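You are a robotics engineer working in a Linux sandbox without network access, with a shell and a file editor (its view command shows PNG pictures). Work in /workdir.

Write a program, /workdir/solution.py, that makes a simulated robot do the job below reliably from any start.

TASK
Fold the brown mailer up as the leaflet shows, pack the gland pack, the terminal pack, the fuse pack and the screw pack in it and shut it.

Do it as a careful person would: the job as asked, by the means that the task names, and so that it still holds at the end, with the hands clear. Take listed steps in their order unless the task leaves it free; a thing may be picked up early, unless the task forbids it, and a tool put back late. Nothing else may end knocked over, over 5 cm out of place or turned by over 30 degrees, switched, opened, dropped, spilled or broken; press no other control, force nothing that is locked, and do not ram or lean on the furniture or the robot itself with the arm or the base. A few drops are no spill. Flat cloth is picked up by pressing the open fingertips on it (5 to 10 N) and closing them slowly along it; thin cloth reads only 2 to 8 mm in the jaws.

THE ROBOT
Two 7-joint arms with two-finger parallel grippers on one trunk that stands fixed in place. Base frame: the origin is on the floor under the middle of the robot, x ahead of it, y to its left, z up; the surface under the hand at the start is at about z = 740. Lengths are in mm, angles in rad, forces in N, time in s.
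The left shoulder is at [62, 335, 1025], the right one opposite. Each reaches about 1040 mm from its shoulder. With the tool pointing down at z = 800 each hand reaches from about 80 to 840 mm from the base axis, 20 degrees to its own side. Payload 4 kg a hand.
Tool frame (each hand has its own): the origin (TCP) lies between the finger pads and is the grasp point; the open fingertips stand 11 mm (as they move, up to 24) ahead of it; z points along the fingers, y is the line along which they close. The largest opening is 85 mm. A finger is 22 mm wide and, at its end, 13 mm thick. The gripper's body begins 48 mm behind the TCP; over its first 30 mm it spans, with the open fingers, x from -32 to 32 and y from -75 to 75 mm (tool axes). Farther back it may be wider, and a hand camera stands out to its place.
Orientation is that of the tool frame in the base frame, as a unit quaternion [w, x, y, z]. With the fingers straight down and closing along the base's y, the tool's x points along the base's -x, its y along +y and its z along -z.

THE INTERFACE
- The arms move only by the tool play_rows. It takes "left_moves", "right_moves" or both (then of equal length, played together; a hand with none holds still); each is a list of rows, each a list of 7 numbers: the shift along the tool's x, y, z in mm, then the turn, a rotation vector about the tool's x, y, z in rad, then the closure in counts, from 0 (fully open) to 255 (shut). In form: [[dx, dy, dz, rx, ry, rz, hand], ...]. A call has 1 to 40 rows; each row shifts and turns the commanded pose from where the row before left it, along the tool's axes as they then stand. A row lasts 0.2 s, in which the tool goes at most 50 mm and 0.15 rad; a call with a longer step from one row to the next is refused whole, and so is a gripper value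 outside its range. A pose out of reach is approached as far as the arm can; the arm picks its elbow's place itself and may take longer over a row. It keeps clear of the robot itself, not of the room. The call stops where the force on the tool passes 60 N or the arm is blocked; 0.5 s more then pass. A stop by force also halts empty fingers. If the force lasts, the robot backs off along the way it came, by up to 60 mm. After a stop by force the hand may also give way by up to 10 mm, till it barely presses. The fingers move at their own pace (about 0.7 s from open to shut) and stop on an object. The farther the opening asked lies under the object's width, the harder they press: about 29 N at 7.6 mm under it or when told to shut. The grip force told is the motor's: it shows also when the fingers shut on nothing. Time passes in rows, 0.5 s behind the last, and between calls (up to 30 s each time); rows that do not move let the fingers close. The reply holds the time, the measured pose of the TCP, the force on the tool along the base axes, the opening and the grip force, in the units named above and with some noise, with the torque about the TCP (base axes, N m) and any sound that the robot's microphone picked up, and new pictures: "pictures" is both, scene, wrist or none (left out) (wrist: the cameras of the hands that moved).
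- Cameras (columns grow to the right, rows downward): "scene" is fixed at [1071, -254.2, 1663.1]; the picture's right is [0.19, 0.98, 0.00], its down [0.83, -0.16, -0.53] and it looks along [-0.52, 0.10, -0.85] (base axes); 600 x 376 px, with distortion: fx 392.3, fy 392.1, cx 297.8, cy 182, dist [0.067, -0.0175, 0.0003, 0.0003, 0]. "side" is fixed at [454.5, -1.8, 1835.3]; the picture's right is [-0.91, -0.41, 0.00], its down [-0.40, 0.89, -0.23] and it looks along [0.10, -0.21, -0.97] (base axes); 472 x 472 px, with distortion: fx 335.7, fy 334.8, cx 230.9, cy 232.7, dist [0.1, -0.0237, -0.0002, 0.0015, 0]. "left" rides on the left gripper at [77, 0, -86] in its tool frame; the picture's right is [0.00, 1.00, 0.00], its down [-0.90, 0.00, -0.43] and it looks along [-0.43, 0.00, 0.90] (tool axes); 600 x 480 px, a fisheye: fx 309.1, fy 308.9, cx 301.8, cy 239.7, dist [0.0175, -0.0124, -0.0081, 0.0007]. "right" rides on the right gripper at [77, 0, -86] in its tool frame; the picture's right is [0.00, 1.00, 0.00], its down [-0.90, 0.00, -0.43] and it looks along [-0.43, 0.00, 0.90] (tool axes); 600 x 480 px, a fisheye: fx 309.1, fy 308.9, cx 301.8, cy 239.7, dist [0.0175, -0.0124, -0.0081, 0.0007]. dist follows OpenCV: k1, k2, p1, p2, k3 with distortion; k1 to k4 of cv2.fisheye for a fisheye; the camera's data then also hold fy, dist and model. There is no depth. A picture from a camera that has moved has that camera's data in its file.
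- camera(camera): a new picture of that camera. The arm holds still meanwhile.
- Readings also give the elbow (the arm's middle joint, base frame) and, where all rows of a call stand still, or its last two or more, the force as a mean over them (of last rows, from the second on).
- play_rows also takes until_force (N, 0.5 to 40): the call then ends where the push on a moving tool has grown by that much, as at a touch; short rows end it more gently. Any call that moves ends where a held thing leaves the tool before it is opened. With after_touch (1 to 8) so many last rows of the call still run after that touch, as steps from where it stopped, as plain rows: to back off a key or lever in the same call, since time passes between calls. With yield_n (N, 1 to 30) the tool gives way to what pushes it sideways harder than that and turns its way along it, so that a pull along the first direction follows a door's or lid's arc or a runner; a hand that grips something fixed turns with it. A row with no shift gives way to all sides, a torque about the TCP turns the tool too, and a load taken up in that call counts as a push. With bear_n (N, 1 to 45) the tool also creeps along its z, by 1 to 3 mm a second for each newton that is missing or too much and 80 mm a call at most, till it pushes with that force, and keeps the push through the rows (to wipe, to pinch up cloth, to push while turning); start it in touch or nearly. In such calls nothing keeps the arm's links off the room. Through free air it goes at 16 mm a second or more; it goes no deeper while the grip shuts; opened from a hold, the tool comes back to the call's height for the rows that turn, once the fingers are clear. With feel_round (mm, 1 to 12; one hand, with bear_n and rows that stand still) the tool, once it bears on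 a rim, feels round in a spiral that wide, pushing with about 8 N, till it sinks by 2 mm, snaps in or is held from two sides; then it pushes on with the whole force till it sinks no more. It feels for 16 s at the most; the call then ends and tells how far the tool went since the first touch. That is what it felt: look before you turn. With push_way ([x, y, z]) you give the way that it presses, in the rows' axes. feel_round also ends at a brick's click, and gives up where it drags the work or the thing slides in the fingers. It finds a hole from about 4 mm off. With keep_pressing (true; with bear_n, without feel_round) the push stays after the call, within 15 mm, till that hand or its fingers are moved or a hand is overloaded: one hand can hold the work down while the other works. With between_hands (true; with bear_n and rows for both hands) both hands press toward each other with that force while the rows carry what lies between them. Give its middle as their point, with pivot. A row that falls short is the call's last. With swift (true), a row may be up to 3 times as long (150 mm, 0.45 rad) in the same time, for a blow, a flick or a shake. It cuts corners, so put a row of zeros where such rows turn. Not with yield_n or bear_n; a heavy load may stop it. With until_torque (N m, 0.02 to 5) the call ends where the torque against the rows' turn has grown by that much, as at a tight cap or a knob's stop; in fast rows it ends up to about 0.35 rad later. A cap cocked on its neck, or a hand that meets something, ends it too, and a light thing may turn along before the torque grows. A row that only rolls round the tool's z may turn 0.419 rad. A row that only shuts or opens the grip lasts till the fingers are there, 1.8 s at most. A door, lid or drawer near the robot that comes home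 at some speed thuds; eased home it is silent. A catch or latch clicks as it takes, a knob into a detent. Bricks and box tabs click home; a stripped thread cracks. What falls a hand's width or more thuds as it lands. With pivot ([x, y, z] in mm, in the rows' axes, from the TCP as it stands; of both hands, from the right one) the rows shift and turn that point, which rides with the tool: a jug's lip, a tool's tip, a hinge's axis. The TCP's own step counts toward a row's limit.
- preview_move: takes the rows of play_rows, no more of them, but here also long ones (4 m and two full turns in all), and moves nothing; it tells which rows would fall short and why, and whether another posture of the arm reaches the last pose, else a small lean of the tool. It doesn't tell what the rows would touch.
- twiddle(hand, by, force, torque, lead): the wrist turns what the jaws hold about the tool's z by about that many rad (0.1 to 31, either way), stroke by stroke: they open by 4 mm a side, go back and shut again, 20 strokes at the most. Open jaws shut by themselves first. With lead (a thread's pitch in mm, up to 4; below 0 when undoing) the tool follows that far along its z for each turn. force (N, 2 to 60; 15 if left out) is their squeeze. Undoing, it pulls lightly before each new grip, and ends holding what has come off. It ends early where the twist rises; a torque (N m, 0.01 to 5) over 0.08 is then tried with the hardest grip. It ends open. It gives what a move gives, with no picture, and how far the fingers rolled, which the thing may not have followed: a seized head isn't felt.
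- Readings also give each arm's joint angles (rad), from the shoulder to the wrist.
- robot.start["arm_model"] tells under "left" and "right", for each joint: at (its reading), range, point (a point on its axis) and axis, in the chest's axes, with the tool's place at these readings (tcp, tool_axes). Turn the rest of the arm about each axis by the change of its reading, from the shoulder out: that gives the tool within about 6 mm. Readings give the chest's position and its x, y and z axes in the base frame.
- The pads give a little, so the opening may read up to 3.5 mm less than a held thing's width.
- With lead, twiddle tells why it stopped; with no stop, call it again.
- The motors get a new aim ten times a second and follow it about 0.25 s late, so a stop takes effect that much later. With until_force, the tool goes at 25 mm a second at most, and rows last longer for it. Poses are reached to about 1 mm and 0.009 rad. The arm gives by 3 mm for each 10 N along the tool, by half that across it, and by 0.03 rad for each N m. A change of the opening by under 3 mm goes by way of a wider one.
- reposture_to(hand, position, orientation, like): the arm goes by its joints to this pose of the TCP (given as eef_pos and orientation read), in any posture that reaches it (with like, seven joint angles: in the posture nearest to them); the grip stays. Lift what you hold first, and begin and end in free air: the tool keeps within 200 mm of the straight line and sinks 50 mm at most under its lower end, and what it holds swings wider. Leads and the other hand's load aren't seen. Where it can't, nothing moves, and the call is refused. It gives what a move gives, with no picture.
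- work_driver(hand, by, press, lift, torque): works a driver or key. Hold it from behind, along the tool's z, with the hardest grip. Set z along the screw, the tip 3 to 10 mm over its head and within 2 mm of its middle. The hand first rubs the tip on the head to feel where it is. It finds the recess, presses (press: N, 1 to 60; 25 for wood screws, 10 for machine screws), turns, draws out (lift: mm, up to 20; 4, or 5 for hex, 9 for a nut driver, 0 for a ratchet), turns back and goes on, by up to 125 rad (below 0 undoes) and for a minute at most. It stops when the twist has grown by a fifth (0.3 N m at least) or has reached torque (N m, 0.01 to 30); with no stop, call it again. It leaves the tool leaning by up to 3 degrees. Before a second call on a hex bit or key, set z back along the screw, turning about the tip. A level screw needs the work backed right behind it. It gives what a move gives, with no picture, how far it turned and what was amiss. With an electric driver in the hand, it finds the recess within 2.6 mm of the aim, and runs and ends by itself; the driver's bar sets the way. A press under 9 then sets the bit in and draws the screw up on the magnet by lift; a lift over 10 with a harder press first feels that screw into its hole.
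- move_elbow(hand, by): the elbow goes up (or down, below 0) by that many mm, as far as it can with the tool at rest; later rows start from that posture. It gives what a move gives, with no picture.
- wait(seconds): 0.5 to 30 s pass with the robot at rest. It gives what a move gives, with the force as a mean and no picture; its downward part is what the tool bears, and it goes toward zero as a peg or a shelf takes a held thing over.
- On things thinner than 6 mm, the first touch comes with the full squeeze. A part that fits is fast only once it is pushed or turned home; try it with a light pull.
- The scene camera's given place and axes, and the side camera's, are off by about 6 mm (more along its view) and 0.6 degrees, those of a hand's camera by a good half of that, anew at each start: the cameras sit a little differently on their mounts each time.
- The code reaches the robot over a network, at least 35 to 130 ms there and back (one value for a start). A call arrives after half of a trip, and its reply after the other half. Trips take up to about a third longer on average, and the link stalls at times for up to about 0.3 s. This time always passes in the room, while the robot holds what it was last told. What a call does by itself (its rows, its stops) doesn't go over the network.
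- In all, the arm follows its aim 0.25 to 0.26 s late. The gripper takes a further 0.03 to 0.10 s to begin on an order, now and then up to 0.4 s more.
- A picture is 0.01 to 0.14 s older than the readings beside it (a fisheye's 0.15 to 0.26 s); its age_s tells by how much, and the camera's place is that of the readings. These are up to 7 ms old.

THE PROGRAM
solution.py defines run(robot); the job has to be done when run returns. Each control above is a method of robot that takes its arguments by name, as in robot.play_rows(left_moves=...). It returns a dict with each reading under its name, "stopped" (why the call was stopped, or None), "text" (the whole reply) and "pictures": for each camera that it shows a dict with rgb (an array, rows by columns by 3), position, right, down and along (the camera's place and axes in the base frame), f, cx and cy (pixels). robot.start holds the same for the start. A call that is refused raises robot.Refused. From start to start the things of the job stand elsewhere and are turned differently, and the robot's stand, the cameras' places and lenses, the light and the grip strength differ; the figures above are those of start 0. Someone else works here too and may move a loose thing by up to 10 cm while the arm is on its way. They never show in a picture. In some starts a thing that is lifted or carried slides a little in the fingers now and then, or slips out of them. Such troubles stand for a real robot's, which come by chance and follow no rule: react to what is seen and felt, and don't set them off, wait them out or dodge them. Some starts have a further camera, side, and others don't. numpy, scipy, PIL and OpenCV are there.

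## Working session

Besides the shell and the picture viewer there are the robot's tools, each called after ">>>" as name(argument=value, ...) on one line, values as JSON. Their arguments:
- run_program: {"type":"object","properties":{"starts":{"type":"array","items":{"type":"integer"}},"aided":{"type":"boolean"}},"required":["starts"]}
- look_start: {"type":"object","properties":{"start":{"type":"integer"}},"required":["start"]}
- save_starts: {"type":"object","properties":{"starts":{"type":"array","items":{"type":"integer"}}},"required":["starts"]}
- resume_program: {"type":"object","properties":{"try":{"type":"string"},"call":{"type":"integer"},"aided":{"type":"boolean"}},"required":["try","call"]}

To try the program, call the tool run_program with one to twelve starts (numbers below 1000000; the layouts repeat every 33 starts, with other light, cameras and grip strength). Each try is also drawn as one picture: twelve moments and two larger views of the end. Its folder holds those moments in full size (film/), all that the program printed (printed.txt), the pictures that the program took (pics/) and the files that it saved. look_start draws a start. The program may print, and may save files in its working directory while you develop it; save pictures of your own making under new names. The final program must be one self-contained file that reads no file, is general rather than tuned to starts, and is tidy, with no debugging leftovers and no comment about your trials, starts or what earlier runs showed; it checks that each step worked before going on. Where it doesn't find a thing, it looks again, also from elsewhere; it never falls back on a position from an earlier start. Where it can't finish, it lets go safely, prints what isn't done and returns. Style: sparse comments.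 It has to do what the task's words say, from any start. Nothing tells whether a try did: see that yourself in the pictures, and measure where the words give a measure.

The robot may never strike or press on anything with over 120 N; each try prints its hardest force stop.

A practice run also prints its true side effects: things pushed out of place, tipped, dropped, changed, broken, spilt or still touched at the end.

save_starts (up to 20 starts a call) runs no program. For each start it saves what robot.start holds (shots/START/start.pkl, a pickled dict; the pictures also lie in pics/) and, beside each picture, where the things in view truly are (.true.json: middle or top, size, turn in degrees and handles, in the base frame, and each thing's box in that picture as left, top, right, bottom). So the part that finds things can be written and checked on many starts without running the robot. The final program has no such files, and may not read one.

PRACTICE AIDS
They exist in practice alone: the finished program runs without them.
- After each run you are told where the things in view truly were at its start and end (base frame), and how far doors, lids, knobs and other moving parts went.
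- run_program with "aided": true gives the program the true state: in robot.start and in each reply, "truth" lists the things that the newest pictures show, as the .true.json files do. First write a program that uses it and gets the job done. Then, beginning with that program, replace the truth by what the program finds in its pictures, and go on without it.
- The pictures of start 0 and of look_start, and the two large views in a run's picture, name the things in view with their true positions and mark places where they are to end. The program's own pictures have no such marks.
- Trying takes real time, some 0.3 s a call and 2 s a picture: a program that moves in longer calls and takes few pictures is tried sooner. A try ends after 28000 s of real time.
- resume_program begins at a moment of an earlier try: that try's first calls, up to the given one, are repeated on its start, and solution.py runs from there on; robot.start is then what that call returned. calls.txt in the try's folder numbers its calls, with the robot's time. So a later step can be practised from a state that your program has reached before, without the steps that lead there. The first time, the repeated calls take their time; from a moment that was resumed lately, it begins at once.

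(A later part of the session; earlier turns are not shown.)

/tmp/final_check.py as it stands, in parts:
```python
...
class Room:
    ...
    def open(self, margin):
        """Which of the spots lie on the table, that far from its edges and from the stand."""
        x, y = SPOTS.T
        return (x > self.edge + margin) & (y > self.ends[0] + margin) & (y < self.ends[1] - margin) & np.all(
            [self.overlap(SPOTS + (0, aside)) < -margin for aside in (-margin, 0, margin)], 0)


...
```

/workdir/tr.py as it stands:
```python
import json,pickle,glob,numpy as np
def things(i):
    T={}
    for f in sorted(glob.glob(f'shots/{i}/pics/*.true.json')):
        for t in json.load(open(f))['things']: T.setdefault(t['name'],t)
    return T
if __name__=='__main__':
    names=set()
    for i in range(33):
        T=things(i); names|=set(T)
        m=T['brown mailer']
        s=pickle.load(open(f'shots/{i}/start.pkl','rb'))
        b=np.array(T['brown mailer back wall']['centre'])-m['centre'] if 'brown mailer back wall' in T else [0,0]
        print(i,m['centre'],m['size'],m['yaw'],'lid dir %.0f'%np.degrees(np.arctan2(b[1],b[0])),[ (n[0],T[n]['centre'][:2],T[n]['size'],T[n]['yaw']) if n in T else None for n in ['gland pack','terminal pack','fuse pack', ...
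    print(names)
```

```bash
cd /workdir/lm && timeout 200 python3 c.py; cd ..; python3 -c "
from tr import *
t=things(6)
print([ (k,v) for k,v in t.items() if 'leaf' in k])
"; for r in 078_start1 078_start28 078_start6 077_start28 077_start6; do echo == $r; cut -c1-190 $(find runs/$r -name log.txt) | grep -v '^SPOT\|^ROOM' | head -32; done
```

```text
0 3 3 0 7:0.00/N0 14:0.00/N0 x-1.1
0 2 2 0 7:0.00/N0 14:0.00/N0 x-0.0
0 3 3 1.5 5:-0.08/N1558 12:0.69/N1592 20:0.42/N1612 28:0.13/N1618 36:-0.16/N1609 44:-0.45/N1587 51:-0.70/N1562 52:0.39/N1619 52:2.63/N1683 53:4.94/N1749 53:7.25/N1814 53:9.53/N1877 x0.7
0 4 4 2 5:-0.23/N1805 11:1.06/N1832 20:0.69/N1862 28:0.22/N1871 36:-0.27/N1858 45:-0.74/N1825 50:-1.04/N1812 51:0.56/N1872 52:2.83/N1937 52:5.13/N2002 52:7.45/N2067 53:9.71/N2129 x0.8
1 3 3 0 7:0.00/N0 14:0.00/N0 x-1.3
1 2 2 0 7:0.00/N0 14:0.00/N0 x0.3
1 3 3 1.5 7:0.00/N0 14:0.00/N0 x0.9
1 4 4 2 7:0.00/N0 14:0.00/N0 x0.5
[]
== 078_start1
-- unwind
-- test
DEPTH 39 (780.5 -18.8 9.0) (596.0 -138.0 16.0)
SEE survey t20 (593.9 -136.7 14.8) err (4.9 0.3 -0.2) n1290 res0.45 u(0.3 0.2 0.1)  | true 
DEPTH 37 (780.5 -18.8 9.0) (593.9 -136.7 14.8)
LEVER (780.5 -18.8 9.0) depth 37 from -127 to -6 score 391 1 (447.7 -144.3) (791.8 -89.9) 125
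SEE glance t28 (594.4 -138.6 15.5) err (2.4 0.4 0.5) n876 res0.95 u(0.3 0.3 0.1)  | true 
held t34 lWT=2 | 596,-141,742 y15 t0 | (-146.1 20.0 5.0) (-0.5 7.3 27.8) | (106.2 -178.9 216.6) (0.1 -0.0 -0.1)
AGAIN stopped in row 6 (left hand): the force on the tool passed its limit at 60 N (the readings are from after the stop); the commanded pose is now the measured one t40 rOW=1 | 600,-139,742
DEPTH 48 (789.5 -18.8 5.3) (608.0 -144.0 16.0)
SEE survey t59 (612.3 -142.5 17.7) err (4.3 0.5 -0.3) n1323 res0.48 u(0.3 0.2 0.1)  | true 
DEPTH 52 (789.5 -18.8 5.3) (612.3 -142.5 17.7)
LEVER (789.5 -18.8 5.3) depth 52 from -129 to -0 score 388 1 (549.4 -120.5) (796.2 -90.4) 125
SEE glance t67 (612.6 -146.2 18.7) err (2.6 -0.2 0.7) n825 res0.93 u(0.4 0.3 0.1)  | true 
held t73  | 614,-149,742 y19 t0 | (-58.3 31.0 5.0) (-1.3 7.3 27.2) | (131.1 -159.2 216.5) (0.1 0.0 0.1)
push 15 at 10 t77.3 (-0.3 0.2 0.3) (-2.5 6.2 38.8) (553.4 -131.6 768.1) ([616.0, -151.0, 742.0], 18.0)
push 22 at 22 t79.1 (-13.5 -2.4 6.4) (2.1 4.8 39.6) (557.8 -131.4 768.3) ([621.0, -150.0, 742.0], 19.0)
push 27 at 33 t81.0 (-21.2 -3.5 8.6) (6.9 4.5 39.5) (560.9 -130.3 768.4) ([629.0, -149.0, 742.0], 20.0)
push 32 at 56 t82.8 (-18.6 -1.5 7.8) (8.0 4.7 40.9) (560.5 -130.6 768.6) ([638.0, -149.0, 742.0], 20.0)
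push 36 at 78 t84.7 (-22.0 -3.8 7.7) (9.2 4.7 37.5) (563.2 -130.1 768.3) ([654.0, -149.0, 742.0], 19.0)
push 40 at 97 t86.5 (-28.9 -6.9 8.8) (12.6 4.9 41.2) (565.3 -129.8 768.2) ([667.0, -150.0, 742.0], 19.0)
push 44 at 114 t88.3 (-34.2 -12.3 9.8) (16.3 4.4 39.5) (569.1 -128.1 768.4) ([680.0, -149.0, 742.0], 17.0)
pushed t88 rOW=2 | 680,-149,742 y17 t1 | (-39.5 26.6 5.2) (16.9 -1.1 39.5) | (-301.3 -32.1 41.4) (36.3 -0.7 9.8)
DEPTH 47 (893.0 -24.8 4.7) (710.0 -150.0 20.0)
SEE survey t106 (707.2 -152.8 19.4) err (5.2 0.2 0.4) n1209 res0.39 u(0.3 0.2 0.1)  | true 
DEPTH 44 (893.0 -24.8 4.7) (707.2 -152.8 19.4)
DEPTH 44 (893.0 -24.8 4.7) (707.2 -152.8 19.4)
== 078_start28
-- unwind
-- test
DEPTH 9 (808.4 5.2 9.8) (584.0 -216.0 248.0)
SEE survey t19 (581.7 -214.5 247.7) err (1.7 -1.5 -0.3) n1351 res0.98 u(0.2 0.3 0.1)  | true 
DEPTH 7 (808.4 5.2 9.8) (581.7 -214.5 247.7)
LEVER (808.4 5.2 9.8) depth 8 from -222 to -167 score 388 1 (473.2 -252.1) (842.1 -189.9) 125
SEE glance t26 (582.4 -212.1 247.7) err (2.4 0.9 -0.3) n872 res1.04 u(0.3 0.3 0.1)  | true 
held t32  | 581,-215,742 y-112 t0 | (86.9 -85.5 5.0) (-6.3 -10.1 29.6) | (-226.1 45.9 216.9) (0.0 -0.0 0.1)
push 15 at 1 t36.7 (-4.1 -1.2 0.7) (-6.6 9.4 38.6) (476.9 -256.3 768.2) ([584.0, -216.0, 742.0], -112.0)
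push 22 at 9 t38.5 (-16.3 -4.0 3.1) (2.0 4.6 36.9) (483.6 -257.5 768.2) ([591.0, -216.0, 742.0], -111.0)
AGAIN stopped in row 6 (left hand): the force on the tool passed its limit at 60 N (the readings are from after the stop); the commanded pose is now the measured one t40 L=2 lLW=2 | 597,-215
DEPTH 17 (817.4 7.5 11.7) (608.0 -216.0 248.0)
SEE survey t60 (604.5 -219.9 249.5) err (2.5 -1.9 -0.5) n1376 res1.05 u(0.2 0.3 0.1)  | true 
DEPTH 13 (817.4 7.5 11.7) (604.5 -219.9 249.5)
LEVER (817.4 7.5 11.7) depth 15 from -224 to -165 score 387 1 (480.5 -254.8) (857.6 -186.4) 125
SEE glance t68 (605.3 -217.2 249.3) err (3.3 0.8 -0.7) n836 res0.99 u(0.3 0.3 0.1)  | true 
held t74  | 604,-219,742 y-110 t0 | (87.5 -105.8 5.1) (-4.7 -9.4 27.4) | (-228.4 15.5 217.4) (0.2 0.4 0.1)
push 15 at 3 t78.1 (-3.7 -1.0 1.0) (-7.4 9.9 38.6) (483.1 -257.9 768.3) ([608.0, -220.0, 742.0], -110.0)
push 22 at 10 t79.9 (-16.3 -4.1 3.6) (0.8 4.3 37.1) (489.1 -258.8 768.1) ([614.0, -220.0, 742.0], -109.0)
push 27 at 15 t81.6 (-23.4 -5.4 5.4) (6.6 3.3 37.6) (493.5 -258.3 768.3) ([619.0, -220.0, 742.0], -109.0)
push 32 at 21 t83.4 (-28.3 -6.4 5.8) (11.7 2.3 37.9) (498.2 -257.3 768.0) ([624.0, -218.0, 742.0], -109.0)
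push 36 at 26 t85.1 (-32.6 -7.2 6.6) (15.8 2.3 38.2) (501.3 -256.4 768.0) ([629.0, -217.0, 742.0], -109.0)
push 40 at 32 t86.9 (-35.6 -7.7 6.7) (18.8 2.8 38.0) (504.6 -255.3 768.4) ([635.0, -216.0, 742.0], -109.0)
push 44 at 41 t88.6 (-36.9 -8.4 7.2) (20.6 3.3 38.6) (506.2 -254.7 768.2) ([642.0, -214.0, 742.0], -109.0)
push 44 at 50 t90.4 (-37.7 -9.1 8.0) (20.2 3.9 39.5) (504.1 -255.5 768.2) ([651.0, -212.0, 742.0], -109.0)
push 44 at 93 t92.2 (-9.8 -1.9 2.2) (15.8 3.6 38.7) (501.2 -256.4 765.8) ([696.0, -223.0, 742.0], -105.0)
push 44 at 129 t93.9 (-0.6 -0.7 0.3) (15.3 3.5 38.7) (501.1 -256.4 765.8) ([734.0, -236.0, 742.0], -101.0)
pushed t94 L=2 lLW=2 | 734,-236,742 y-101 t0 | (80.0 -83.9 2.7) (-8.6 13.1 38.7) | (188.9 334.5 40.1) (-0.9 -0.4 0.3)
DEPTH 22 (899.6 21.0 22.2) (740.0 -240.0 260.0)
SEE survey t114 (740.7 -239.8 258.7) err (3.7 -2.8 -0.3) n1274 res1.06 u(0.2 0.3 0.1)  | true 
DEPTH 22 (899.6 21.0 22.2) (740.7 -239.8 258.7)
DEPTH 22 (899.6 21.0 22.2) (740.7 -239.8 258.7)
== 078_start6
-- unwind
-- test
DEPTH 23 (858.4 54.8 6.8) (584.0 96.0 240.0)
SEE survey t20 (584.3 87.7 241.6) err (4.3 -2.3 -0.4) n1216 res0.79 u(0.2 0.3 0.1)  | true rBE=1 rLW=1
DEPTH 25 (858.4 54.8 6.8) (584.3 87.7 241.6)
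LEVER (858.4 54.8 6.8) depth 26 from -93 to 56 score 396 -1 (506.8 -24.1) (862.7 19.0) 125
SEE glance t28 (573.0 85.3 244.7) err (1.0 1.3 0.7) n883 res1.41 u(0.3 0.3 0.1)  | true rBE=1 rLW=1
held t33 rBE=1 rLW=1 | 570,83,743 y-115 t1 | (-152.4 -109.9 217.4) (0.3 0.1 -0.0) | (-131.9 -24.0 5.0) (-8.5 -5.0 31.4)
push 15 at 9 t38.9 (-1.5 -0.3 0.1) (-7.9 -3.5 39.5) (501.9 -25.6 768.3) ([572.0, 86.0, 743.0], -115.0)
push 22 at 20 t40.7 (-14.6 -1.1 3.6) (-0.1 -0.6 37.2) (508.9 -24.1 768.1) ([581.0, 87.0, 743.0], -116.0)
push 27 at 28 t42.5 (-22.2 -2.2 5.5) (7.0 1.6 37.6) (513.4 -23.4 768.1) ([587.0, 87.0, 743.0], -116.0)
push 32 at 47 t44.3 (-22.5 -1.0 5.3) (12.2 2.6 37.6) (517.0 -23.4 768.0) ([593.0, 86.0, 743.0], -118.0)
push 36 at 54 t46.1 (-32.2 -2.3 7.5) (17.5 3.7 37.4) (520.8 -23.4 768.1) ([599.0, 86.0, 743.0], -118.0)
push 40 at 61 t47.9 (-36.4 -3.5 8.2) (20.5 3.8 38.6) (522.4 -23.4 767.9) ([604.0, 86.0, 743.0], -118.0)
push 44 at 74 t49.7 (-37.4 -3.4 8.2) (21.1 3.5 38.6) (522.5 -24.1 767.9) ([615.0, 88.0, 743.0], -118.0)
push 44 at 86 t51.5 (-38.0 -4.1 8.4) (21.1 2.8 38.4) (522.5 -24.3 767.9) ([625.0, 90.0, 743.0], -118.0)
push 44 at 100 t53.3 (-38.0 -4.4 8.1) (21.3 2.6 38.5) (522.5 -24.5 767.9) ([638.0, 91.0, 743.0], -118.0)
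push 44 at 113 t55.1 (-37.7 -4.3 9.1) (21.2 2.6 38.8) (522.0 -24.6 767.7) ([649.0, 93.0, 743.0], -118.0)
pushed t55 T=2 rFE=1 rWT=2 | 649,93,743 y-118 t1 | (-117.6 382.2 46.0) (20.0 -32.3 9.1) | (-118.5 -4.4 4.4) (11.4 18.1 38.8)
DEPTH 17 (932.0 33.8 2.0) (662.0 114.0 232.0)
SEE survey t74 (661.4 115.7 231.4) err (-0.6 -0.3 0.4) n1336 res1.42 u(0.3 0.3 0.1)  | true rBE=1 rLW=1
DEPTH 15 (932.0 33.8 2.0) (661.4 115.7 231.4)
LEVER (932.0 33.8 2.0) depth 15 from -73 to 57 score 334 -1 (498.0 -28.0) (932.6 15.8) 67
SEE glance t82 (660.0 99.5 232.4) err (4.0 -1.5 -0.6) n720 res0.49 u(0.3 0.3 0.1)  | true rBE=1 rLW=1 rOW=1
held t87 rBE=1 rFE=1 rIW=1 rLW=1 rWT=-1 | 653,96,743 y-127 t1 | (-58.3 -197.6 217.0) (-0.2 -0.1 0.1) | (-214.2 -47.6 5.1) (-8.5 -3.3 31.6)
push 15 at 8 t92.8 (-2.3 -0.2 0.7) (-9.1 -5.5 40.1) (498.1 -44.6 768.1) ([656.0, 95.0, 744.0], -127.0)
push 22 at 20 t94.6 (-15.3 -0.5 3.8) (-0.6 -2.0 37.3) (505.0 -42.9 768.1) ([664.0, 97.0, 743.0], -127.0)
push 27 at 28 t96.4 (-22.7 -0.2 5.7) (6.5 0.0 37.9) (509.7 -42.3 768.0) ([670.0, 97.0, 743.0], -127.0)
push 32 at 37 t98.2 (-28.2 0.5 6.9) (11.9 1.4 37.9) (513.8 -41.8 768.1) ([674.0, 98.0, 743.0], -127.0)
push 36 at 44 t100.0 (-33.1 0.9 8.2) (16.8 2.1 37.9) (517.1 -41.8 768.0) ([678.0, 99.0, 743.0], -127.0)
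push 40 at 52 t101.8 (-37.5 2.0 9.7) (19.2 2.4 38.5) (518.3 -42.2 767.8) ([682.0, 101.0, 743.0], -127.0)
pushed t102 T=2 rIW=1 | 682,101,743 y-127 t1 | (-121.1 317.8 37.2) (21.3 -30.9 9.7) | (-197.1 -31.3 4.5) (13.6 13.8 38.5)
== 077_start28
-- unwind
-- test
DEPTH 10 (806.6 13.5 9.8) (584.0 -216.0 248.0)
SEE survey t18 (581.8 -214.4 247.7) err (1.8 -1.4 -0.3) n1348 res1.00 u(0.2 0.3 0.1)  | true 
DEPTH 8 (806.6 13.5 9.8) (581.8 -214.4 247.7)
LEVER (806.6 13.5 9.8) depth 9 from -225 to -175 score 392 -1 (535.8 -57.9) (791.3 102.2) 125
SEE glance t26 (581.2 -214.1 248.0) err (1.2 -1.1 -0.0) n635 res0.45 u(0.3 0.5 0.1)  | true lLW=2
held t32 lLW=2 | 580,-213,742 y-112 t0 | (-508.5 -250.4 215.8) (-0.1 -0.1 -0.1) | (126.2 -112.2 4.9) (-8.8 -6.6 32.9)
push 15 at 6 t36.3 (-0.8 -0.7 0.1) (-13.1 -7.4 45.2) (531.8 -56.1 768.3) ([581.0, -213.0, 742.0], -112.0)
push 25 at 30 t38.0 (-8.3 -4.6 2.2) (-6.4 -3.0 42.6) (536.7 -53.2 767.9) ([586.0, -210.0, 742.0], -112.0)
push 32 at 62 t39.8 (-11.9 -6.2 4.5) (-2.6 -0.4 42.5) (539.4 -52.2 768.0) ([589.0, -208.0, 742.0], -112.0)
push 38 at 98 t41.5 (-13.0 -6.6 5.7) (-0.6 0.6 43.0) (540.2 -51.5 768.0) ([590.0, -208.0, 742.0], -112.0)
push 45 at 136 t43.3 (-10.9 -5.0 4.7) (0.7 1.1 42.8) (540.6 -51.4 768.0) ([590.0, -207.0, 742.0], -112.0)
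pushed t43  | 590,-207,742 y-112 t0 | (-482.1 154.7 48.2) (8.7 -8.2 4.7) | (135.4 -104.6 4.8) (1.3 0.3 42.8)
DEPTH 18 (871.5 5.2 -8.5) (596.0 -210.0 248.0)
SEE survey t62 (594.4 -212.9 248.7) err (2.4 -1.9 -0.3) n1350 res0.96 u(0.2 0.3 0.1)  | true 
DEPTH 16 (871.5 5.2 -8.5) (594.4 -212.9 248.7)
LEVER (871.5 5.2 -8.5) depth 24 from -224 to -161 score 451 -1 (633.6 -8.1) (876.8 40.9) 125
SEE glance t70 (594.8 -213.2 249.2) err (1.8 0.8 0.2) n676 res0.71 u(0.4 0.3 0.1)  | true L=2
held t75 L=2 | 595,-212,742 y-111 t0 | (-451.4 -230.2 218.4) (0.2 0.2 -0.1) | (209.8 -48.0 4.8) (-10.1 -7.4 31.4)
push 15 at 9 t80.0 (-0.4 -0.2 -0.1) (-13.5 -8.6 44.2) (630.2 -3.4 768.2) ([596.0, -211.0, 742.0], -111.0)
push 25 at 31 t81.8 (-10.2 -1.6 3.7) (-4.3 -4.1 41.6) (637.2 -0.8 767.9) ([601.0, -208.0, 742.0], -112.0)
push 32 at 59 t83.5 (-16.3 -2.5 5.8) (2.2 -1.3 42.4) (641.1 -0.1 767.9) ([607.0, -207.0, 742.0], -111.0)
push 38 at 91 t85.3 (-18.7 -1.3 8.1) (6.1 0.1 42.7) (642.7 0.4 768.0) ([609.0, -207.0, 742.0], -111.0)
push 45 at 129 t87.0 (-17.1 -1.0 7.9) (7.1 0.5 42.9) (643.4 0.5 767.7) ([610.0, -207.0, 743.0], -111.0)
pushed t87 L=3 lIW=2 lLW=-2 lOW=-3 | 610,-207,743 y-111 t1 | (-406.0 280.7 48.4) (6.9 -15.6 7.9) | (219.6 -35.6 4.4) (2.9 6.4 42.9)
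DEPTH 115 (931.5 -45.0 -31.2) (620.0 -204.0 248.0)
SEE survey t106 (618.4 -206.3 249.0) err (2.4 -2.3 -0.0) n1337 res1.06 u(0.2 0.3 0.1)  | true rFE=1
DEPTH 113 (931.5 -45.0 -31.2) (618.4 -206.3 249.0)
DEPTH 113 (931.5 -45.0 -31.2) (618.4 -206.3 249.0)
== 077_start6
-- unwind
-- test
DEPTH 23 (857.6 54.0 7.5) (584.0 96.0 240.0)
SEE survey t20 (584.2 87.7 241.6) err (4.2 -2.3 -0.4) n1234 res0.80 u(0.2 0.2 0.1)  | true rBE=1 rLW=1
DEPTH 25 (857.6 54.0 7.5) (584.2 87.7 241.6)
LEVER (857.6 54.0 7.5) depth 26 from -92 to 56 score 527 -1 (512.3 173.2) (831.8 250.3) 125
SEE glance t28 (578.2 84.9 242.9) err (3.2 -0.1 -0.1) n677 res0.81 u(0.3 0.4 0.1)  | true 
held t33  | 574,84,742 y-116 t1 | (-352.6 -224.5 218.5) (0.0 -0.3 0.0) | (43.2 -111.1 4.8) (-9.4 -0.5 30.6)
push 15 at 12 t39.1 (-1.0 -0.1 0.3) (-5.0 -9.0 42.8) (506.1 172.1 768.0) ([576.0, 85.0, 742.0], -116.0)
push 25 at 45 t40.9 (-3.4 -0.2 1.6) (-4.5 -8.5 43.3) (506.8 172.6 768.2) ([577.0, 86.0, 742.0], -116.0)
push 32 at 81 t43.0 (-7.8 -1.3 4.7) (-0.6 -5.1 42.4) (509.6 174.2 768.1) ([580.0, 88.0, 742.0], -116.0)
push 38 at 115 t44.8 (-8.0 -1.6 4.8) (1.6 -3.9 42.8) (510.1 174.5 768.4) ([582.0, 88.0, 742.0], -116.0)
pushed t45  | 582,88,742 y-116 t0 | (-333.8 229.5 44.9) (5.1 -6.4 4.8) | (49.9 -107.5 5.2) (-2.8 3.2 42.8)
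DEPTH 39 (867.6 61.5 -5.2) (596.0 96.0 244.0)
SEE survey t65 (592.3 95.4 243.1) err (-2.7 0.4 0.1) n1322 res1.36 u(0.2 0.2 0.1)  | true 
DEPTH 35 (867.6 61.5 -5.2) (592.3 95.4 243.1)
LEVER (867.6 61.5 -5.2) depth 35 from -139 to -5 score 426 -1 (514.0 171.0) (885.5 258.7) 125
SEE glance t74 (603.6 100.1 241.0) err (2.6 -1.9 -0.0) n656 res0.80 u(0.3 0.4 0.1)  | true 
held t80 rFE=1 | 604,106,742 y-119 t0 | (-325.8 -255.0 217.5) (0.1 -0.1 -0.0) | (34.4 -112.2 5.2) (-9.1 -0.3 28.2)
push 15 at 0 t85.0 (-3.5 -0.5 1.5) (-5.6 -9.6 42.4) (530.0 182.5 768.1) ([607.0, 108.0, 742.0], -120.0)
push 25 at 26 t86.8 (-9.2 -1.7 4.6) (-1.3 -6.1 42.7) (532.3 184.1 768.1) ([609.0, 110.0, 742.0], -119.0)
push 32 at 60 t88.6 (-9.6 -2.0 5.6) (1.2 -4.5 42.9) (533.3 184.5 768.3) ([611.0, 111.0, 742.0], -119.0)
push 38 at 98 t90.4 (-10.0 -1.2 6.8) (3.0 -3.4 43.1) (534.6 185.2 768.2) ([614.0, 112.0, 742.0], -118.0)
AGAIN stopped in row 1 (right hand): the force on the tool passed its limit at 60 N (the readings are from after the stop); the commanded pose is now the measured one t91  | 616,114,742 y-11
DEPTH 35 (896.0 71.2 -13.8) (626.0 138.0 236.0)
SEE survey t114 (627.6 139.0 236.0) err (-1.4 -0.0 -0.0) n1268 res1.31 u(0.3 0.3 0.1)  | true 
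DEPTH 37 (896.0 71.2 -13.8) (627.6 139.0 236.0)
DEPTH 37 (896.0 71.2 -13.8) (627.6 139.0 236.0)
```

```bash
cd /workdir && for r in 085_start1 085_start6 085_start17 085_start23; do echo == $r; cut -c1-210 $(find runs/$r -name log.txt) | grep -v '^SPOT\|^ROOM\|^SEE' | head -34; done
```

```text
== 085_start1
-- free
DEPTH 39 (779.6 -17.2 9.5) (596.0 -138.0 16.0)
-- wig
DEPTH 37 (779.6 -17.2 9.5) (594.0 -136.7 14.8)
WIG 1 (509.1 -130.5) (791.7 -88.4) mid -73
AGAIN stopped in row 3 (left hand): the force on the tool passed its limit at 60 N (the readings are from after the stop); the commanded pose is now the measured one t41 rOW=1 | 602,-142,742 y15 t0 | (-77.1 18.
DEPTH 55 (791.5 -24.8 3.8) (614.0 -150.0 16.0)
DEPTH 57 (791.5 -24.8 3.8) (616.1 -147.6 16.8)
WIG 1 (516.3 -91.3) (795.5 -96.6) mid -72
k0 t-55 -0@-12.2 -0@-0.4 4@10.5 14@12.8 19@14.7 26@16.2 31@17.1 34@17.8 35@18.0 36@18.5 36@19.2 | ([646.0, -152.0, 743.0], 22.0) (20.7 -3.8 40.6)
k1 t55 -0@-11.4 -1@1.4 11@5.5 18@9.6 21@15.1 30@17.6 24@32.1 | ([643.0, -148.0, 743.0], 23.0) (15.0 0.5 43.2)
k2 t-80 0@-49.1 -0@-36.7 -0@-18.5 -1@0.6 -0@17.8 7@32.2 10@49.0 11@66.8 | ([640.0, -149.0, 742.0], 23.0) (10.4 1.0 43.4)
k3 t40 -0@-25.5 -0@-13.5 -0@5.7 2@20.2 19@24.3 23@30.9 26@40.2 | ([644.0, -147.0, 742.0], 24.0) (13.2 0.3 42.5)
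AGAIN stopped in row 3 (left hand): the force on the tool passed its limit at 60 N (the readings are from after the stop); the commanded pose is now the measured one t141  | 642,-146,742 y26 t0 | (-70.4 69.5 6.
DEPTH 39 (801.6 5.2 27.5) (656.0 -144.0 28.0)
DEPTH 43 (801.6 5.2 27.5) (659.8 -142.9 28.2)
== 085_start6
-- free
DEPTH 21 (860.6 54.8 6.2) (584.0 96.0 240.0)
-- wig
DEPTH 23 (860.6 54.8 6.2) (583.9 87.5 241.7)
WIG 1 (576.8 -6.3) (861.7 14.5) mid -47
k0 t-55 0@-18.6 -0@-6.1 9@-2.5 15@0.9 19@4.1 24@9.0 | ([586.0, 79.0, 742.0], -114.0) (9.4 0.9 41.0)
AGAIN stopped in row 3 (left hand): the force on the tool passed its limit at 60 N (the readings are from after the stop); the commanded pose is now the measured one t56 T=2 rLW=1 | 590,81,742 y-116 t0 | (86.8 
DEPTH 47 (893.5 46.5 -8.0) (632.0 108.0 244.0)
DEPTH 49 (893.5 46.5 -8.0) (633.8 106.8 243.4)
WIG -1 (596.6 44.7) (889.1 16.9) mid -32
AGAIN stopped in row 3 (right hand): the force on the tool passed its limit at 60 N (the readings are from after the stop); the commanded pose is now the measured one t100 T=2 | 646,107,742 y-119 t1 | (-101.7 2
DEPTH 46 (921.6 33.8 -12.8) (668.0 120.0 236.0)
DEPTH 42 (921.6 33.8 -12.8) (662.7 119.1 237.5)
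== 085_start17
-- free
DEPTH 43 (797.1 22.5 8.8) (536.0 6.0 308.0)
-- wig
DEPTH 39 (797.1 22.5 8.8) (531.4 5.1 307.7)
WIG -1 (471.9 88.8) (759.2 145.8) mid 111
k0 t55 -0@-16.8 0@-4.4 -0@12.9 8@24.0 18@27.7 24@31.6 29@36.6 | ([523.0, 22.0, 742.0], -56.0) (11.7 3.1 41.2)
AGAIN stopped in row 3 (right hand): the force on the tool passed its limit at 60 N (the readings are from after the stop); the commanded pose is now the measured one t57 L=2 T=-3 lBE=1 | 538,21,742 y-55 t0 | (
DEPTH 56 (843.9 43.5 2.2) (608.0 24.0 308.0)
DEPTH 56 (843.9 43.5 2.2) (609.1 21.7 308.4)
WIG -1 (625.1 97.8) (880.0 138.1) mid 82
k0 t55 -0@-13.1 0@-0.6 -0@16.9 5@31.3 22@35.4 32@36.4 37@36.7 37@37.2 37@37.3 37@37.8 38@38.0 | ([659.0, -1.0, 742.0], -47.0) (-10.5 -7.6 40.9)
k1 t-55 -0@6.3 -0@18.5 1@35.1 16@39.4 25@41.9 32@43.5 37@44.4 37@45.1 37@45.6 38@45.9 38@46.2 | ([662.0, -2.0, 742.0], -47.0) (-7.2 -8.4 40.9)
k2 t80 0@10.1 4@19.8 12@24.4 22@26.3 26@27.2 33@28.0 37@28.5 38@28.6 37@28.9 38@28.7 38@28.5 | ([663.0, -1.0, 742.0], -48.0) (-4.5 -5.9 41.0)
k3 t-55 0@-3.0 -0@8.9 -0@26.7 6@41.2 23@44.7 32@46.9 36@48.5 38@49.5 35@50.5 37@51.2 37@52.0 | ([669.0, -2.0, 742.0], -47.0) (-0.6 -7.3 41.0)
k4 t105 -0@6.3 6@14.1 13@17.4 21@19.1 27@20.2 33@20.4 37@21.1 38@21.5 37@21.8 38@22.1 38@22.3 | ([668.0, -1.0, 742.0], -47.0) (-0.1 -5.1 41.7)
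k5 t-55 -0@-18.2 -0@-5.6 -0@12.6 -0@29.9 8@42.5 26@46.7 35@48.7 37@50.5 37@51.5 37@52.7 37@53.6 | ([672.0, -2.0, 742.0], -47.0) (2.3 -6.0 40.9)
k6 t105 3@6.3 8@9.7 15@11.1 22@11.9 28@12.6 33@13.2 37@13.8 38@14.2 38@14.2 37@14.5 38@14.8 | ([670.0, -1.0, 742.0], -47.0) (2.1 -4.9 41.2)
k7 t-55 -0@-18.6 0@-5.5 -0@12.0 -0@29.4 7@42.7 28@46.9 36@49.0 37@50.0 38@50.4 38@50.6 37@50.8 | ([673.0, -2.0, 742.0], -47.0) (3.0 -6.0 41.9)
k8 t118 6@3.9 8@5.7 16@7.1 21@7.9 28@8.7 32@9.5 37@10.0 37@10.1 38@10.3 37@10.4 38@10.7 | ([671.0, -1.0, 742.0], -47.0) (2.2 -4.3 41.3)
k9 t-55 -0@-24.6 -0@-12.8 -0@5.6 -0@23.3 3@39.3 23@43.7 35@45.3 36@46.6 37@47.2 37@47.5 37@48.2 | ([672.0, -2.0, 742.0], -47.0) (3.0 -4.8 41.8)
DEPTH 44 (926.4 54.0 11.8) (674.0 0.0 312.0)
DEPTH 39 (926.4 54.0 11.8) (671.9 -1.8 313.4)
== 085_start23
-- free
DEPTH 46 (756.4 -114.0 -14.7) (512.0 -54.0 288.0)
-- wig
DEPTH 49 (756.4 -114.0 -14.7) (514.9 -52.7 287.6)
WIG -1 (498.3 29.0) (772.4 -34.6) mid 85
k0 t55 0@-15.7 -0@-4.1 -0@14.4 8@23.7 17@26.9 24@28.9 31@30.1 34@30.8 36@31.5 36@32.2 37@33.0 | ([531.0, -50.0, 742.0], -77.0) (17.3 -3.3 42.1)
k1 t-55 0@-4.0 -0@8.8 6@22.2 20@25.8 26@28.0 31@29.3 35@31.0 36@33.5 36@35.3 37@36.9 38@38.9 | ([536.0, -55.0, 742.0], -77.0) (14.9 -6.2 41.9)
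k2 t55 -0@-19.2 -0@-6.6 -0@12.1 -0@30.0 15@38.1 27@42.6 31@45.7 35@48.5 36@50.9 35@53.2 36@55.4 | ([540.0, -54.0, 742.0], -80.0) (16.6 -4.0 42.1)
k3 t-55 -0@-3.6 0@9.6 0@27.9 14@35.3 26@38.8 31@40.2 35@41.7 37@43.2 36@44.6 37@45.5 37@46.5 | ([543.0, -58.0, 742.0], -80.0) (16.1 -5.7 42.9)
k4 t55 -0@3.6 -0@16.6 -0@34.9 4@50.3 22@54.8 30@57.6 33@59.8 35@62.1 36@64.1 36@66.2 37@68.0 | ([547.0, -58.0, 742.0], -81.0) (17.5 -4.0 42.3)
k5 t-55 0@14.8 -0@28.7 4@44.2 20@47.5 27@49.3 32@50.5 36@51.6 37@52.2 37@53.5 37@54.0 37@54.5 | ([550.0, -61.0, 742.0], -81.0) (17.3 -6.4 42.5)
k6 t55 -0@17.4 -0@30.6 -0@49.0 5@63.8 23@68.3 30@70.2 34@71.9 35@74.1 36@75.8 37@77.2 36@78.7 | ([551.0, -61.0, 742.0], -83.0) (18.9 -4.3 41.4)
k7 t-55 -0@34.6 2@46.7 13@50.6 21@52.6 28@54.0 31@54.7 37@55.3 37@56.0 38@56.5 38@57.1 38@57.8 | ([553.0, -63.0, 742.0], -83.0) (18.2 -6.3 42.4)
k8 t55 -0@22.3 -0@35.0 -0@53.1 2@70.2 19@75.2 30@77.8 33@80.8 36@82.3 36@83.4 36@85.5 36@86.8 | ([553.0, -63.0, 743.0], -84.0) (18.8 -5.4 42.8)
k9 t-55 -1@39.7 2@52.1 13@56.5 21@58.5 28@60.1 33@60.9 36@61.4 37@61.8 37@62.2 38@63.0 38@63.3 | ([554.0, -66.0, 742.0], -84.0) (19.1 -6.5 42.7)
DEPTH 65 (918.6 -103.5 -31.2) (650.0 -114.0 276.0)
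DEPTH 66 (918.6 -103.5 -31.2) (651.1 -117.3 276.8)
WIG -1 (671.4 -23.5) (941.4 -177.3) mid -52
AGAIN the left hand fell short by 236 mm and 43 degrees t223 L=1 lWT=1 | 726,-154,743 y-83 t1 | (-156.4 32.2 167.2) (-0.2 0.4 -0.3) | (137.3 -12.7 5.0) (-4.5 -14.0 41.6)
DEPTH 106 (987.5 -240.0 23.8) (722.0 -156.0 276.0)
DEPTH 106 (987.5 -240.0 23.8) (722.2 -156.8 275.8)
```

```bash
cd /workdir && for r in 087_start83 087_start68; do echo == $r; awk '/-- free/,/-- home/' $(find runs/$r -name log.txt) | cut -c1-170 | grep -v '^SPOT\|^ROOM\|^SEE\|^held\|^pushed\|push 15\|push 22\|push 27' | head -64; done; python3 -c "
from tr import *
print(things(6).keys())
"; ls runs/085_start1 runs/085_start1/*/ | head -30
```

```text
== 087_start83
-- free
DEPTH 36 (797.0 18.8 5.0) (536.0 6.0 308.0)
DEPTH 34 (797.0 18.8 5.0) (533.0 5.7 307.3)
LEVER (797.0 18.8 5.0) depth 35 from 3 to 175 score 608 1 (544.6 -162.8) (814.3 -178.5) 125
push 32 at 30 t43.1 (-28.5 -0.9 8.9) (11.4 -1.1 37.7) (545.7 -164.8 768.2) ([524.0, 6.0, 742.0], -50.0)
push 36 at 37 t44.9 (-32.9 -0.6 9.6) (15.5 -1.8 38.0) (548.9 -164.8 767.9) ([528.0, 6.0, 742.0], -50.0)
push 40 at 45 t46.7 (-36.4 -0.8 9.9) (18.7 -2.4 38.0) (552.0 -163.9 767.9) ([532.0, 6.0, 742.0], -50.0)
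push 40 at 51 t48.4 (-37.0 -0.3 9.4) (19.6 -2.4 38.3) (552.2 -163.5 767.9) ([535.0, 6.0, 742.0], -50.0)
push 40 at 57 t50.2 (-36.8 -0.4 9.3) (19.7 -1.9 38.4) (552.4 -163.2 768.0) ([538.0, 7.0, 742.0], -50.0)
push 40 at 72 t52.0 (-33.3 0.5 6.3) (19.4 -1.7 38.5) (552.5 -163.2 768.0) ([541.0, 7.0, 742.0], -51.0)
push 40 at 87 t53.8 (-32.4 0.3 5.4) (19.5 -1.5 38.5) (552.6 -163.1 768.0) ([544.0, 7.0, 742.0], -52.0)
push 40 at 103 t55.5 (-32.4 -0.4 6.0) (19.6 -1.8 38.5) (552.6 -163.0 768.0) ([546.0, 7.0, 743.0], -52.0)
push 40 at 142 t57.3 (-17.4 -0.2 2.9) (17.8 -0.7 39.7) (550.5 -163.2 768.1) ([545.0, 7.0, 742.0], -52.0)
DEPTH 31 (827.5 30.0 16.2) (542.0 6.0 308.0)
DEPTH 35 (827.5 30.0 16.2) (544.6 8.3 307.1)
LEVER (827.5 30.0 16.2) depth 36 from 70 to 202 score 488 1 (555.5 -160.3) (882.7 -160.1) 125
push 32 at 57 t105.1 (-24.9 -1.3 7.1) (9.4 0.5 37.7) (569.6 -167.3 768.1) ([560.0, 4.0, 742.0], -52.0)
push 36 at 70 t106.9 (-29.4 -1.5 7.6) (13.7 -0.4 37.8) (572.9 -167.3 768.0) ([565.0, 4.0, 742.0], -52.0)
push 40 at 82 t108.7 (-33.6 -1.8 8.7) (17.3 -1.1 37.8) (575.9 -166.7 768.0) ([569.0, 4.0, 744.0], -52.0)
push 40 at 96 t110.4 (-33.8 -1.7 9.9) (19.2 -1.4 37.9) (576.8 -166.3 768.0) ([574.0, 5.0, 746.0], -53.0)
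push 40 at 112 t112.2 (-32.4 -2.3 10.4) (19.2 -0.8 38.5) (577.1 -165.9 768.0) ([579.0, 5.0, 748.0], -53.0)
DEPTH 27 (884.0 26.2 24.5) (578.0 0.0 308.0)
DEPTH 29 (884.0 26.2 24.5) (581.7 -1.3 307.9)
LEVER (884.0 26.2 24.5) depth 29 from 77 to 224 score 393 1 (546.3 -125.2) (943.7 -104.8) 66
push 32 at 38 t158.5 (-27.2 -4.0 6.9) (11.8 1.9 38.9) (567.3 -137.4 768.2) ([618.0, -15.0, 742.0], -56.0)
push 36 at 51 t160.3 (-30.0 -4.0 7.6) (14.1 1.7 38.9) (568.7 -136.9 768.4) ([625.0, -14.0, 742.0], -56.0)
push 40 at 68 t162.1 (-32.2 -3.7 8.9) (16.2 1.9 39.7) (570.3 -136.0 768.5) ([635.0, -13.0, 743.0], -56.0)
DEPTH 21 (949.9 -2.2 24.2) (632.0 -12.0 304.0)
DEPTH 24 (949.9 -2.2 24.2) (635.2 -13.3 303.7)
LEVER (949.9 -2.2 24.2) depth 24 from 79 to 223 score 288 1 (580.9 -86.9) (979.4 -67.9) 25
AGAIN stopped in row 6 (left hand): the force on the tool passed its limit at 60 N (the readings are from after the stop); the commanded pose is now the measured one t204
DEPTH 20 (957.6 6.0 25.5) (644.0 -24.0 308.0)
DEPTH 21 (957.6 6.0 25.5) (645.3 -24.8 306.3)
TROUBLE in free the sheet is stuck fast under the leaflet
at t226 lOW=-1 | 646,-24,743 y-53 t1 | (-212.8 50.3 216.4) (-0.1 -0.0 -0.3) | (-94.4 -173.9 214.9) (-0.1 -0.1 0.1)
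[0.428, 0.559, 0.229, 1.318, -0.129, 1.279, -1.676] [0.38, 0.541, 0.232, 1.353, -0.127, 1.258, -1.623]
== 087_start68
-- free
DEPTH 10 (812.4 90.0 -0.2) (554.0 -42.0 316.0)
DEPTH 9 (812.4 90.0 -0.2) (548.2 -39.9 314.3)
LEVER (812.4 90.0 -0.2) depth 9 from -78 to 43 score 487 1 (557.1 -107.7) (811.7 -108.0) 125
push 32 at 37 t44.9 (-21.1 -2.4 7.6) (10.1 1.9 38.1) (576.1 -116.6 768.1) ([565.0, -42.0, 741.0], -43.0)
AGAIN stopped in row 5 (left hand): the force on the tool passed its limit at 60 N (the readings are from after the stop); the commanded pose is now the measured one t46 
DEPTH 1 (828.4 133.5 5.2) (584.0 -42.0 324.0)
DEPTH 4 (828.4 133.5 5.2) (580.6 -40.9 322.1)
LEVER (828.4 133.5 5.2) depth 4 from -88 to 29 score 480 1 (509.6 -94.6) (846.3 -63.7) 125
push 32 at 118 t91.3 (0.4 0.2 -0.3) (-6.8 7.9 39.5) (510.4 -93.0 768.3) ([580.0, -26.0, 742.0], -36.0)
DEPTH -3 (825.9 165.0 6.2) (578.0 -24.0 324.0)
DEPTH -3 (825.9 165.0 6.2) (579.2 -24.9 324.2)
LEVER (825.9 165.0 6.2) depth -3 from -94 to 23 score 351 -1 (425.5 127.9) (808.4 326.1) 125
push 32 at 58 t137.6 (-36.9 -0.6 10.6) (-6.5 -9.4 39.2) (423.4 128.3 767.9) ([580.0, -26.0, 742.0], -36.0)
push 36 at 58 t139.4 (-41.0 -0.8 11.7) (-6.4 -9.4 39.3) (423.4 128.4 767.9) ([580.0, -26.0, 742.0], -36.0)
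push 40 at 58 t141.3 (-45.1 -1.9 12.9) (-6.0 -9.3 38.8) (423.4 128.4 767.9) ([580.0, -26.0, 742.0], -36.0)
push 40 at 58 t143.2 (-45.3 -2.1 12.9) (-6.1 -9.3 39.1) (423.4 128.4 767.9) ([580.0, -26.0, 742.0], -36.0)
push 40 at 58 t145.1 (-46.0 -1.9 13.0) (-6.3 -8.8 39.2) (423.4 128.4 768.0) ([580.0, -26.0, 742.0], -36.0)
push 40 at 58 t146.9 (-46.2 -1.1 13.3) (-6.0 -9.1 38.9) (423.4 128.5 768.0) ([580.0, -26.0, 742.0], -36.0)
push 40 at 58 t148.8 (-45.9 -1.2 13.2) (-5.8 -9.0 39.2) (423.4 128.5 768.0) ([580.0, -26.0, 742.0], -36.0)
push 40 at 58 t150.6 (-46.3 -1.2 13.3) (-6.0 -9.0 38.9) (423.4 128.5 768.0) ([580.0, -26.0, 742.0], -36.0)
push 40 at 58 t152.5 (-46.2 -1.0 13.3) (-6.3 -8.7 38.7) (423.4 128.6 768.0) ([580.0, -26.0, 742.0], -36.0)
push 40 at 58 t154.3 (-46.2 -1.1 13.1) (-5.9 -8.9 39.0) (423.4 128.6 768.0) ([580.0, -26.0, 742.0], -36.0)
DEPTH -6 (835.0 187.5 -2.3) (578.0 -24.0 324.0)
DEPTH -5 (835.0 187.5 -2.3) (579.1 -24.6 324.2)
DEPTH -5 (835.0 187.5 -2.3) (579.1 -24.6 324.2)
-- home
dict_keys(['brown mailer', 'gland pack', 'brown mailer inside', 'terminal pack', 'fuse pack', 'screw pack', 'brown mailer right inner wall', 'brown mailer right wall top', 'brown mailer right outer wall', 'brown mailer right front ear', 'brown mailer right back ear', 'brown mailer front wall', 'brown mailer left front ear', 'brown mailer right lid wing', 'brown mailer back wall', 'brown mailer left outer wall'])
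runs/085_start1:
calls.txt
film
film.png
joints.txt
log.txt
marks.txt
pics
printed.txt
solution.py

runs/085_start1/film/:
00_0s.png
01_21s.png
02_28s.png
03_39s.png
04_59s.png
05_70s.png
06_80s.png
07_98s.png
08_117s.png
09_138s.png
10_155s.png
11_164s.png

runs/085_start1/pics/:
000_left.json
000_left.png
000_right.json
000_right.png
```

```bash
cd /workdir && ls runs/087_start68/film runs/087_start68/pics | head -80; awk '$2>120 && $2<140' runs/087_start68/joints.txt | cut -c1-200
```

```text
runs/087_start68/film:
00_0s.png
01_39s.png
02_104s.png
03_154s.png
04_236s.png
05_388s.png
06_463s.png
07_603s.png
08_693s.png
09_769s.png
10_944s.png
11_996s.png

runs/087_start68/pics:
000_left.json
000_left.png
000_right.json
000_right.png
000_scene.json
000_scene.png
000_side.json
000_side.png
008_left.json
008_left.png
009_right.json
009_right.png
013_left.json
013_left.png
014_right.json
014_right.png
015_scene.json
015_scene.png
016_side.json
016_side.png
019_scene.json
019_scene.png
020_side.json
020_side.png
021_left.json
021_left.png
022_right.json
022_right.png
043_left.json
043_left.png
044_right.json
044_right.png
048_left.json
048_left.png
049_right.json
049_right.png
050_scene.json
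050_scene.png
051_side.json
051_side.png
054_scene.json
054_scene.png
055_side.json
055_side.png
056_left.json
056_left.png
057_right.json
057_right.png
077_left.json
077_left.png
078_right.json
078_right.png
082_left.json
082_left.png
083_right.json
083_right.png
084_scene.json
084_scene.png
085_side.json
085_side.png
088_scene.json
088_scene.png
089_side.json
089_side.png
090_left.json
play_rows 120.5 | [538 575 981] -0.47 0.59 0.01 1.25 0.00 1.30 0.48 o85.3 | [423 129 878] 0.70 0.90 -0.18 1.04 -0.11 1.33 -1.18 o0.1 
play_rows 124.2 | [538 575 981] -0.47 0.59 0.01 1.25 0.00 1.30 0.48 o85.3 | [424 131 779] 0.69 1.03 -0.18 1.11 -0.11 1.14 -1.13 o0.1 
play_rows 125.2 | [538 575 981] -0.47 0.59 0.01 1.25 0.00 1.30 0.48 o85.3 | [423 128 768] 0.69 1.03 -0.17 1.15 -0.11 1.09 -1.12 o0.1 
play_rows 126.9 | [537 574 982] -0.47 0.59 0.01 1.25 0.00 1.30 0.48 o85.3 | [423 128 767] 0.69 1.03 -0.17 1.15 -0.11 1.09 -1.13 o0.1 
play_rows 130.2 | [769 314 783] -0.23 1.04 -0.35 1.81 -0.15 -0.66 0.33 o0.0 | [423 128 767] 0.69 1.03 -0.17 1.15 -0.11 1.09 -1.13 o0.1 
play_rows 132.0 | [801 331 787] -0.24 1.06 -0.34 1.70 -0.13 -0.55 0.33 o0.0 | [423 128 767] 0.69 1.03 -0.17 1.15 -0.11 1.09 -1.13 o0.1 
play_rows 133.9 | [832 347 791] -0.26 1.08 -0.34 1.58 -0.11 -0.45 0.33 o0.0 | [423 128 767] 0.69 1.03 -0.17 1.15 -0.11 1.09 -1.13 o0.1 
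play_rows 135.7 | [838 356 792] -0.28 1.08 -0.34 1.54 -0.10 -0.40 0.33 o0.0 | [423 128 767] 0.69 1.03 -0.17 1.15 -0.11 1.09 -1.13 o0.1 
play_rows 137.6 | [838 356 792] -0.28 1.08 -0.34 1.53 -0.10 -0.39 0.33 o0.0 | [423 128 767] 0.69 1.03 -0.17 1.15 -0.11 1.09 -1.13 o0.1 
play_rows 139.4 | [838 356 792] -0.28 1.08 -0.34 1.53 -0.10 -0.39 0.33 o0.0 | [423 128 767] 0.69 1.03 -0.17 1.15 -0.11 1.09 -1.13 o0.1 
```

```bash
cd /workdir && python3 - <<'E'
from PIL import Image
import glob
d='runs/087_start68/'
ims=[Image.open(d+f).convert('RGB') for f in ['film/00_0s.png','film/03_154s.png','film/11_996s.png']]
print([i.size for i in ims])
sides=sorted(glob.glob(d+'pics/*_side.png')); print(sides[:9])
W=Image.new('RGB',(1900,960),'white')
for k,i in enumerate(ims):
    i=i.resize((630,int(630*i.size[1]/i.size[0]))); W.paste(i,(k*632,0))
for k,f in enumerate([sides[0],sides[3],sides[5],sides[7]]):
    W.paste(Image.open(f).resize((472,472)),(k*474,480))
W.save('/tmp/a.png')
E
```

```text
[(640, 400), (640, 400), (640, 400)]
['runs/087_start68/pics/000_side.png', 'runs/087_start68/pics/016_side.png', 'runs/087_start68/pics/020_side.png', 'runs/087_start68/pics/051_side.png', 'runs/087_start68/pics/055_side.png', 'runs/087_start68/pics/085_side.png', 'runs/087_start68/pics/089_side.png', 'runs/087_start68/pics/128_side.png', 'runs/087_start68/pics/193_side.png']
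```

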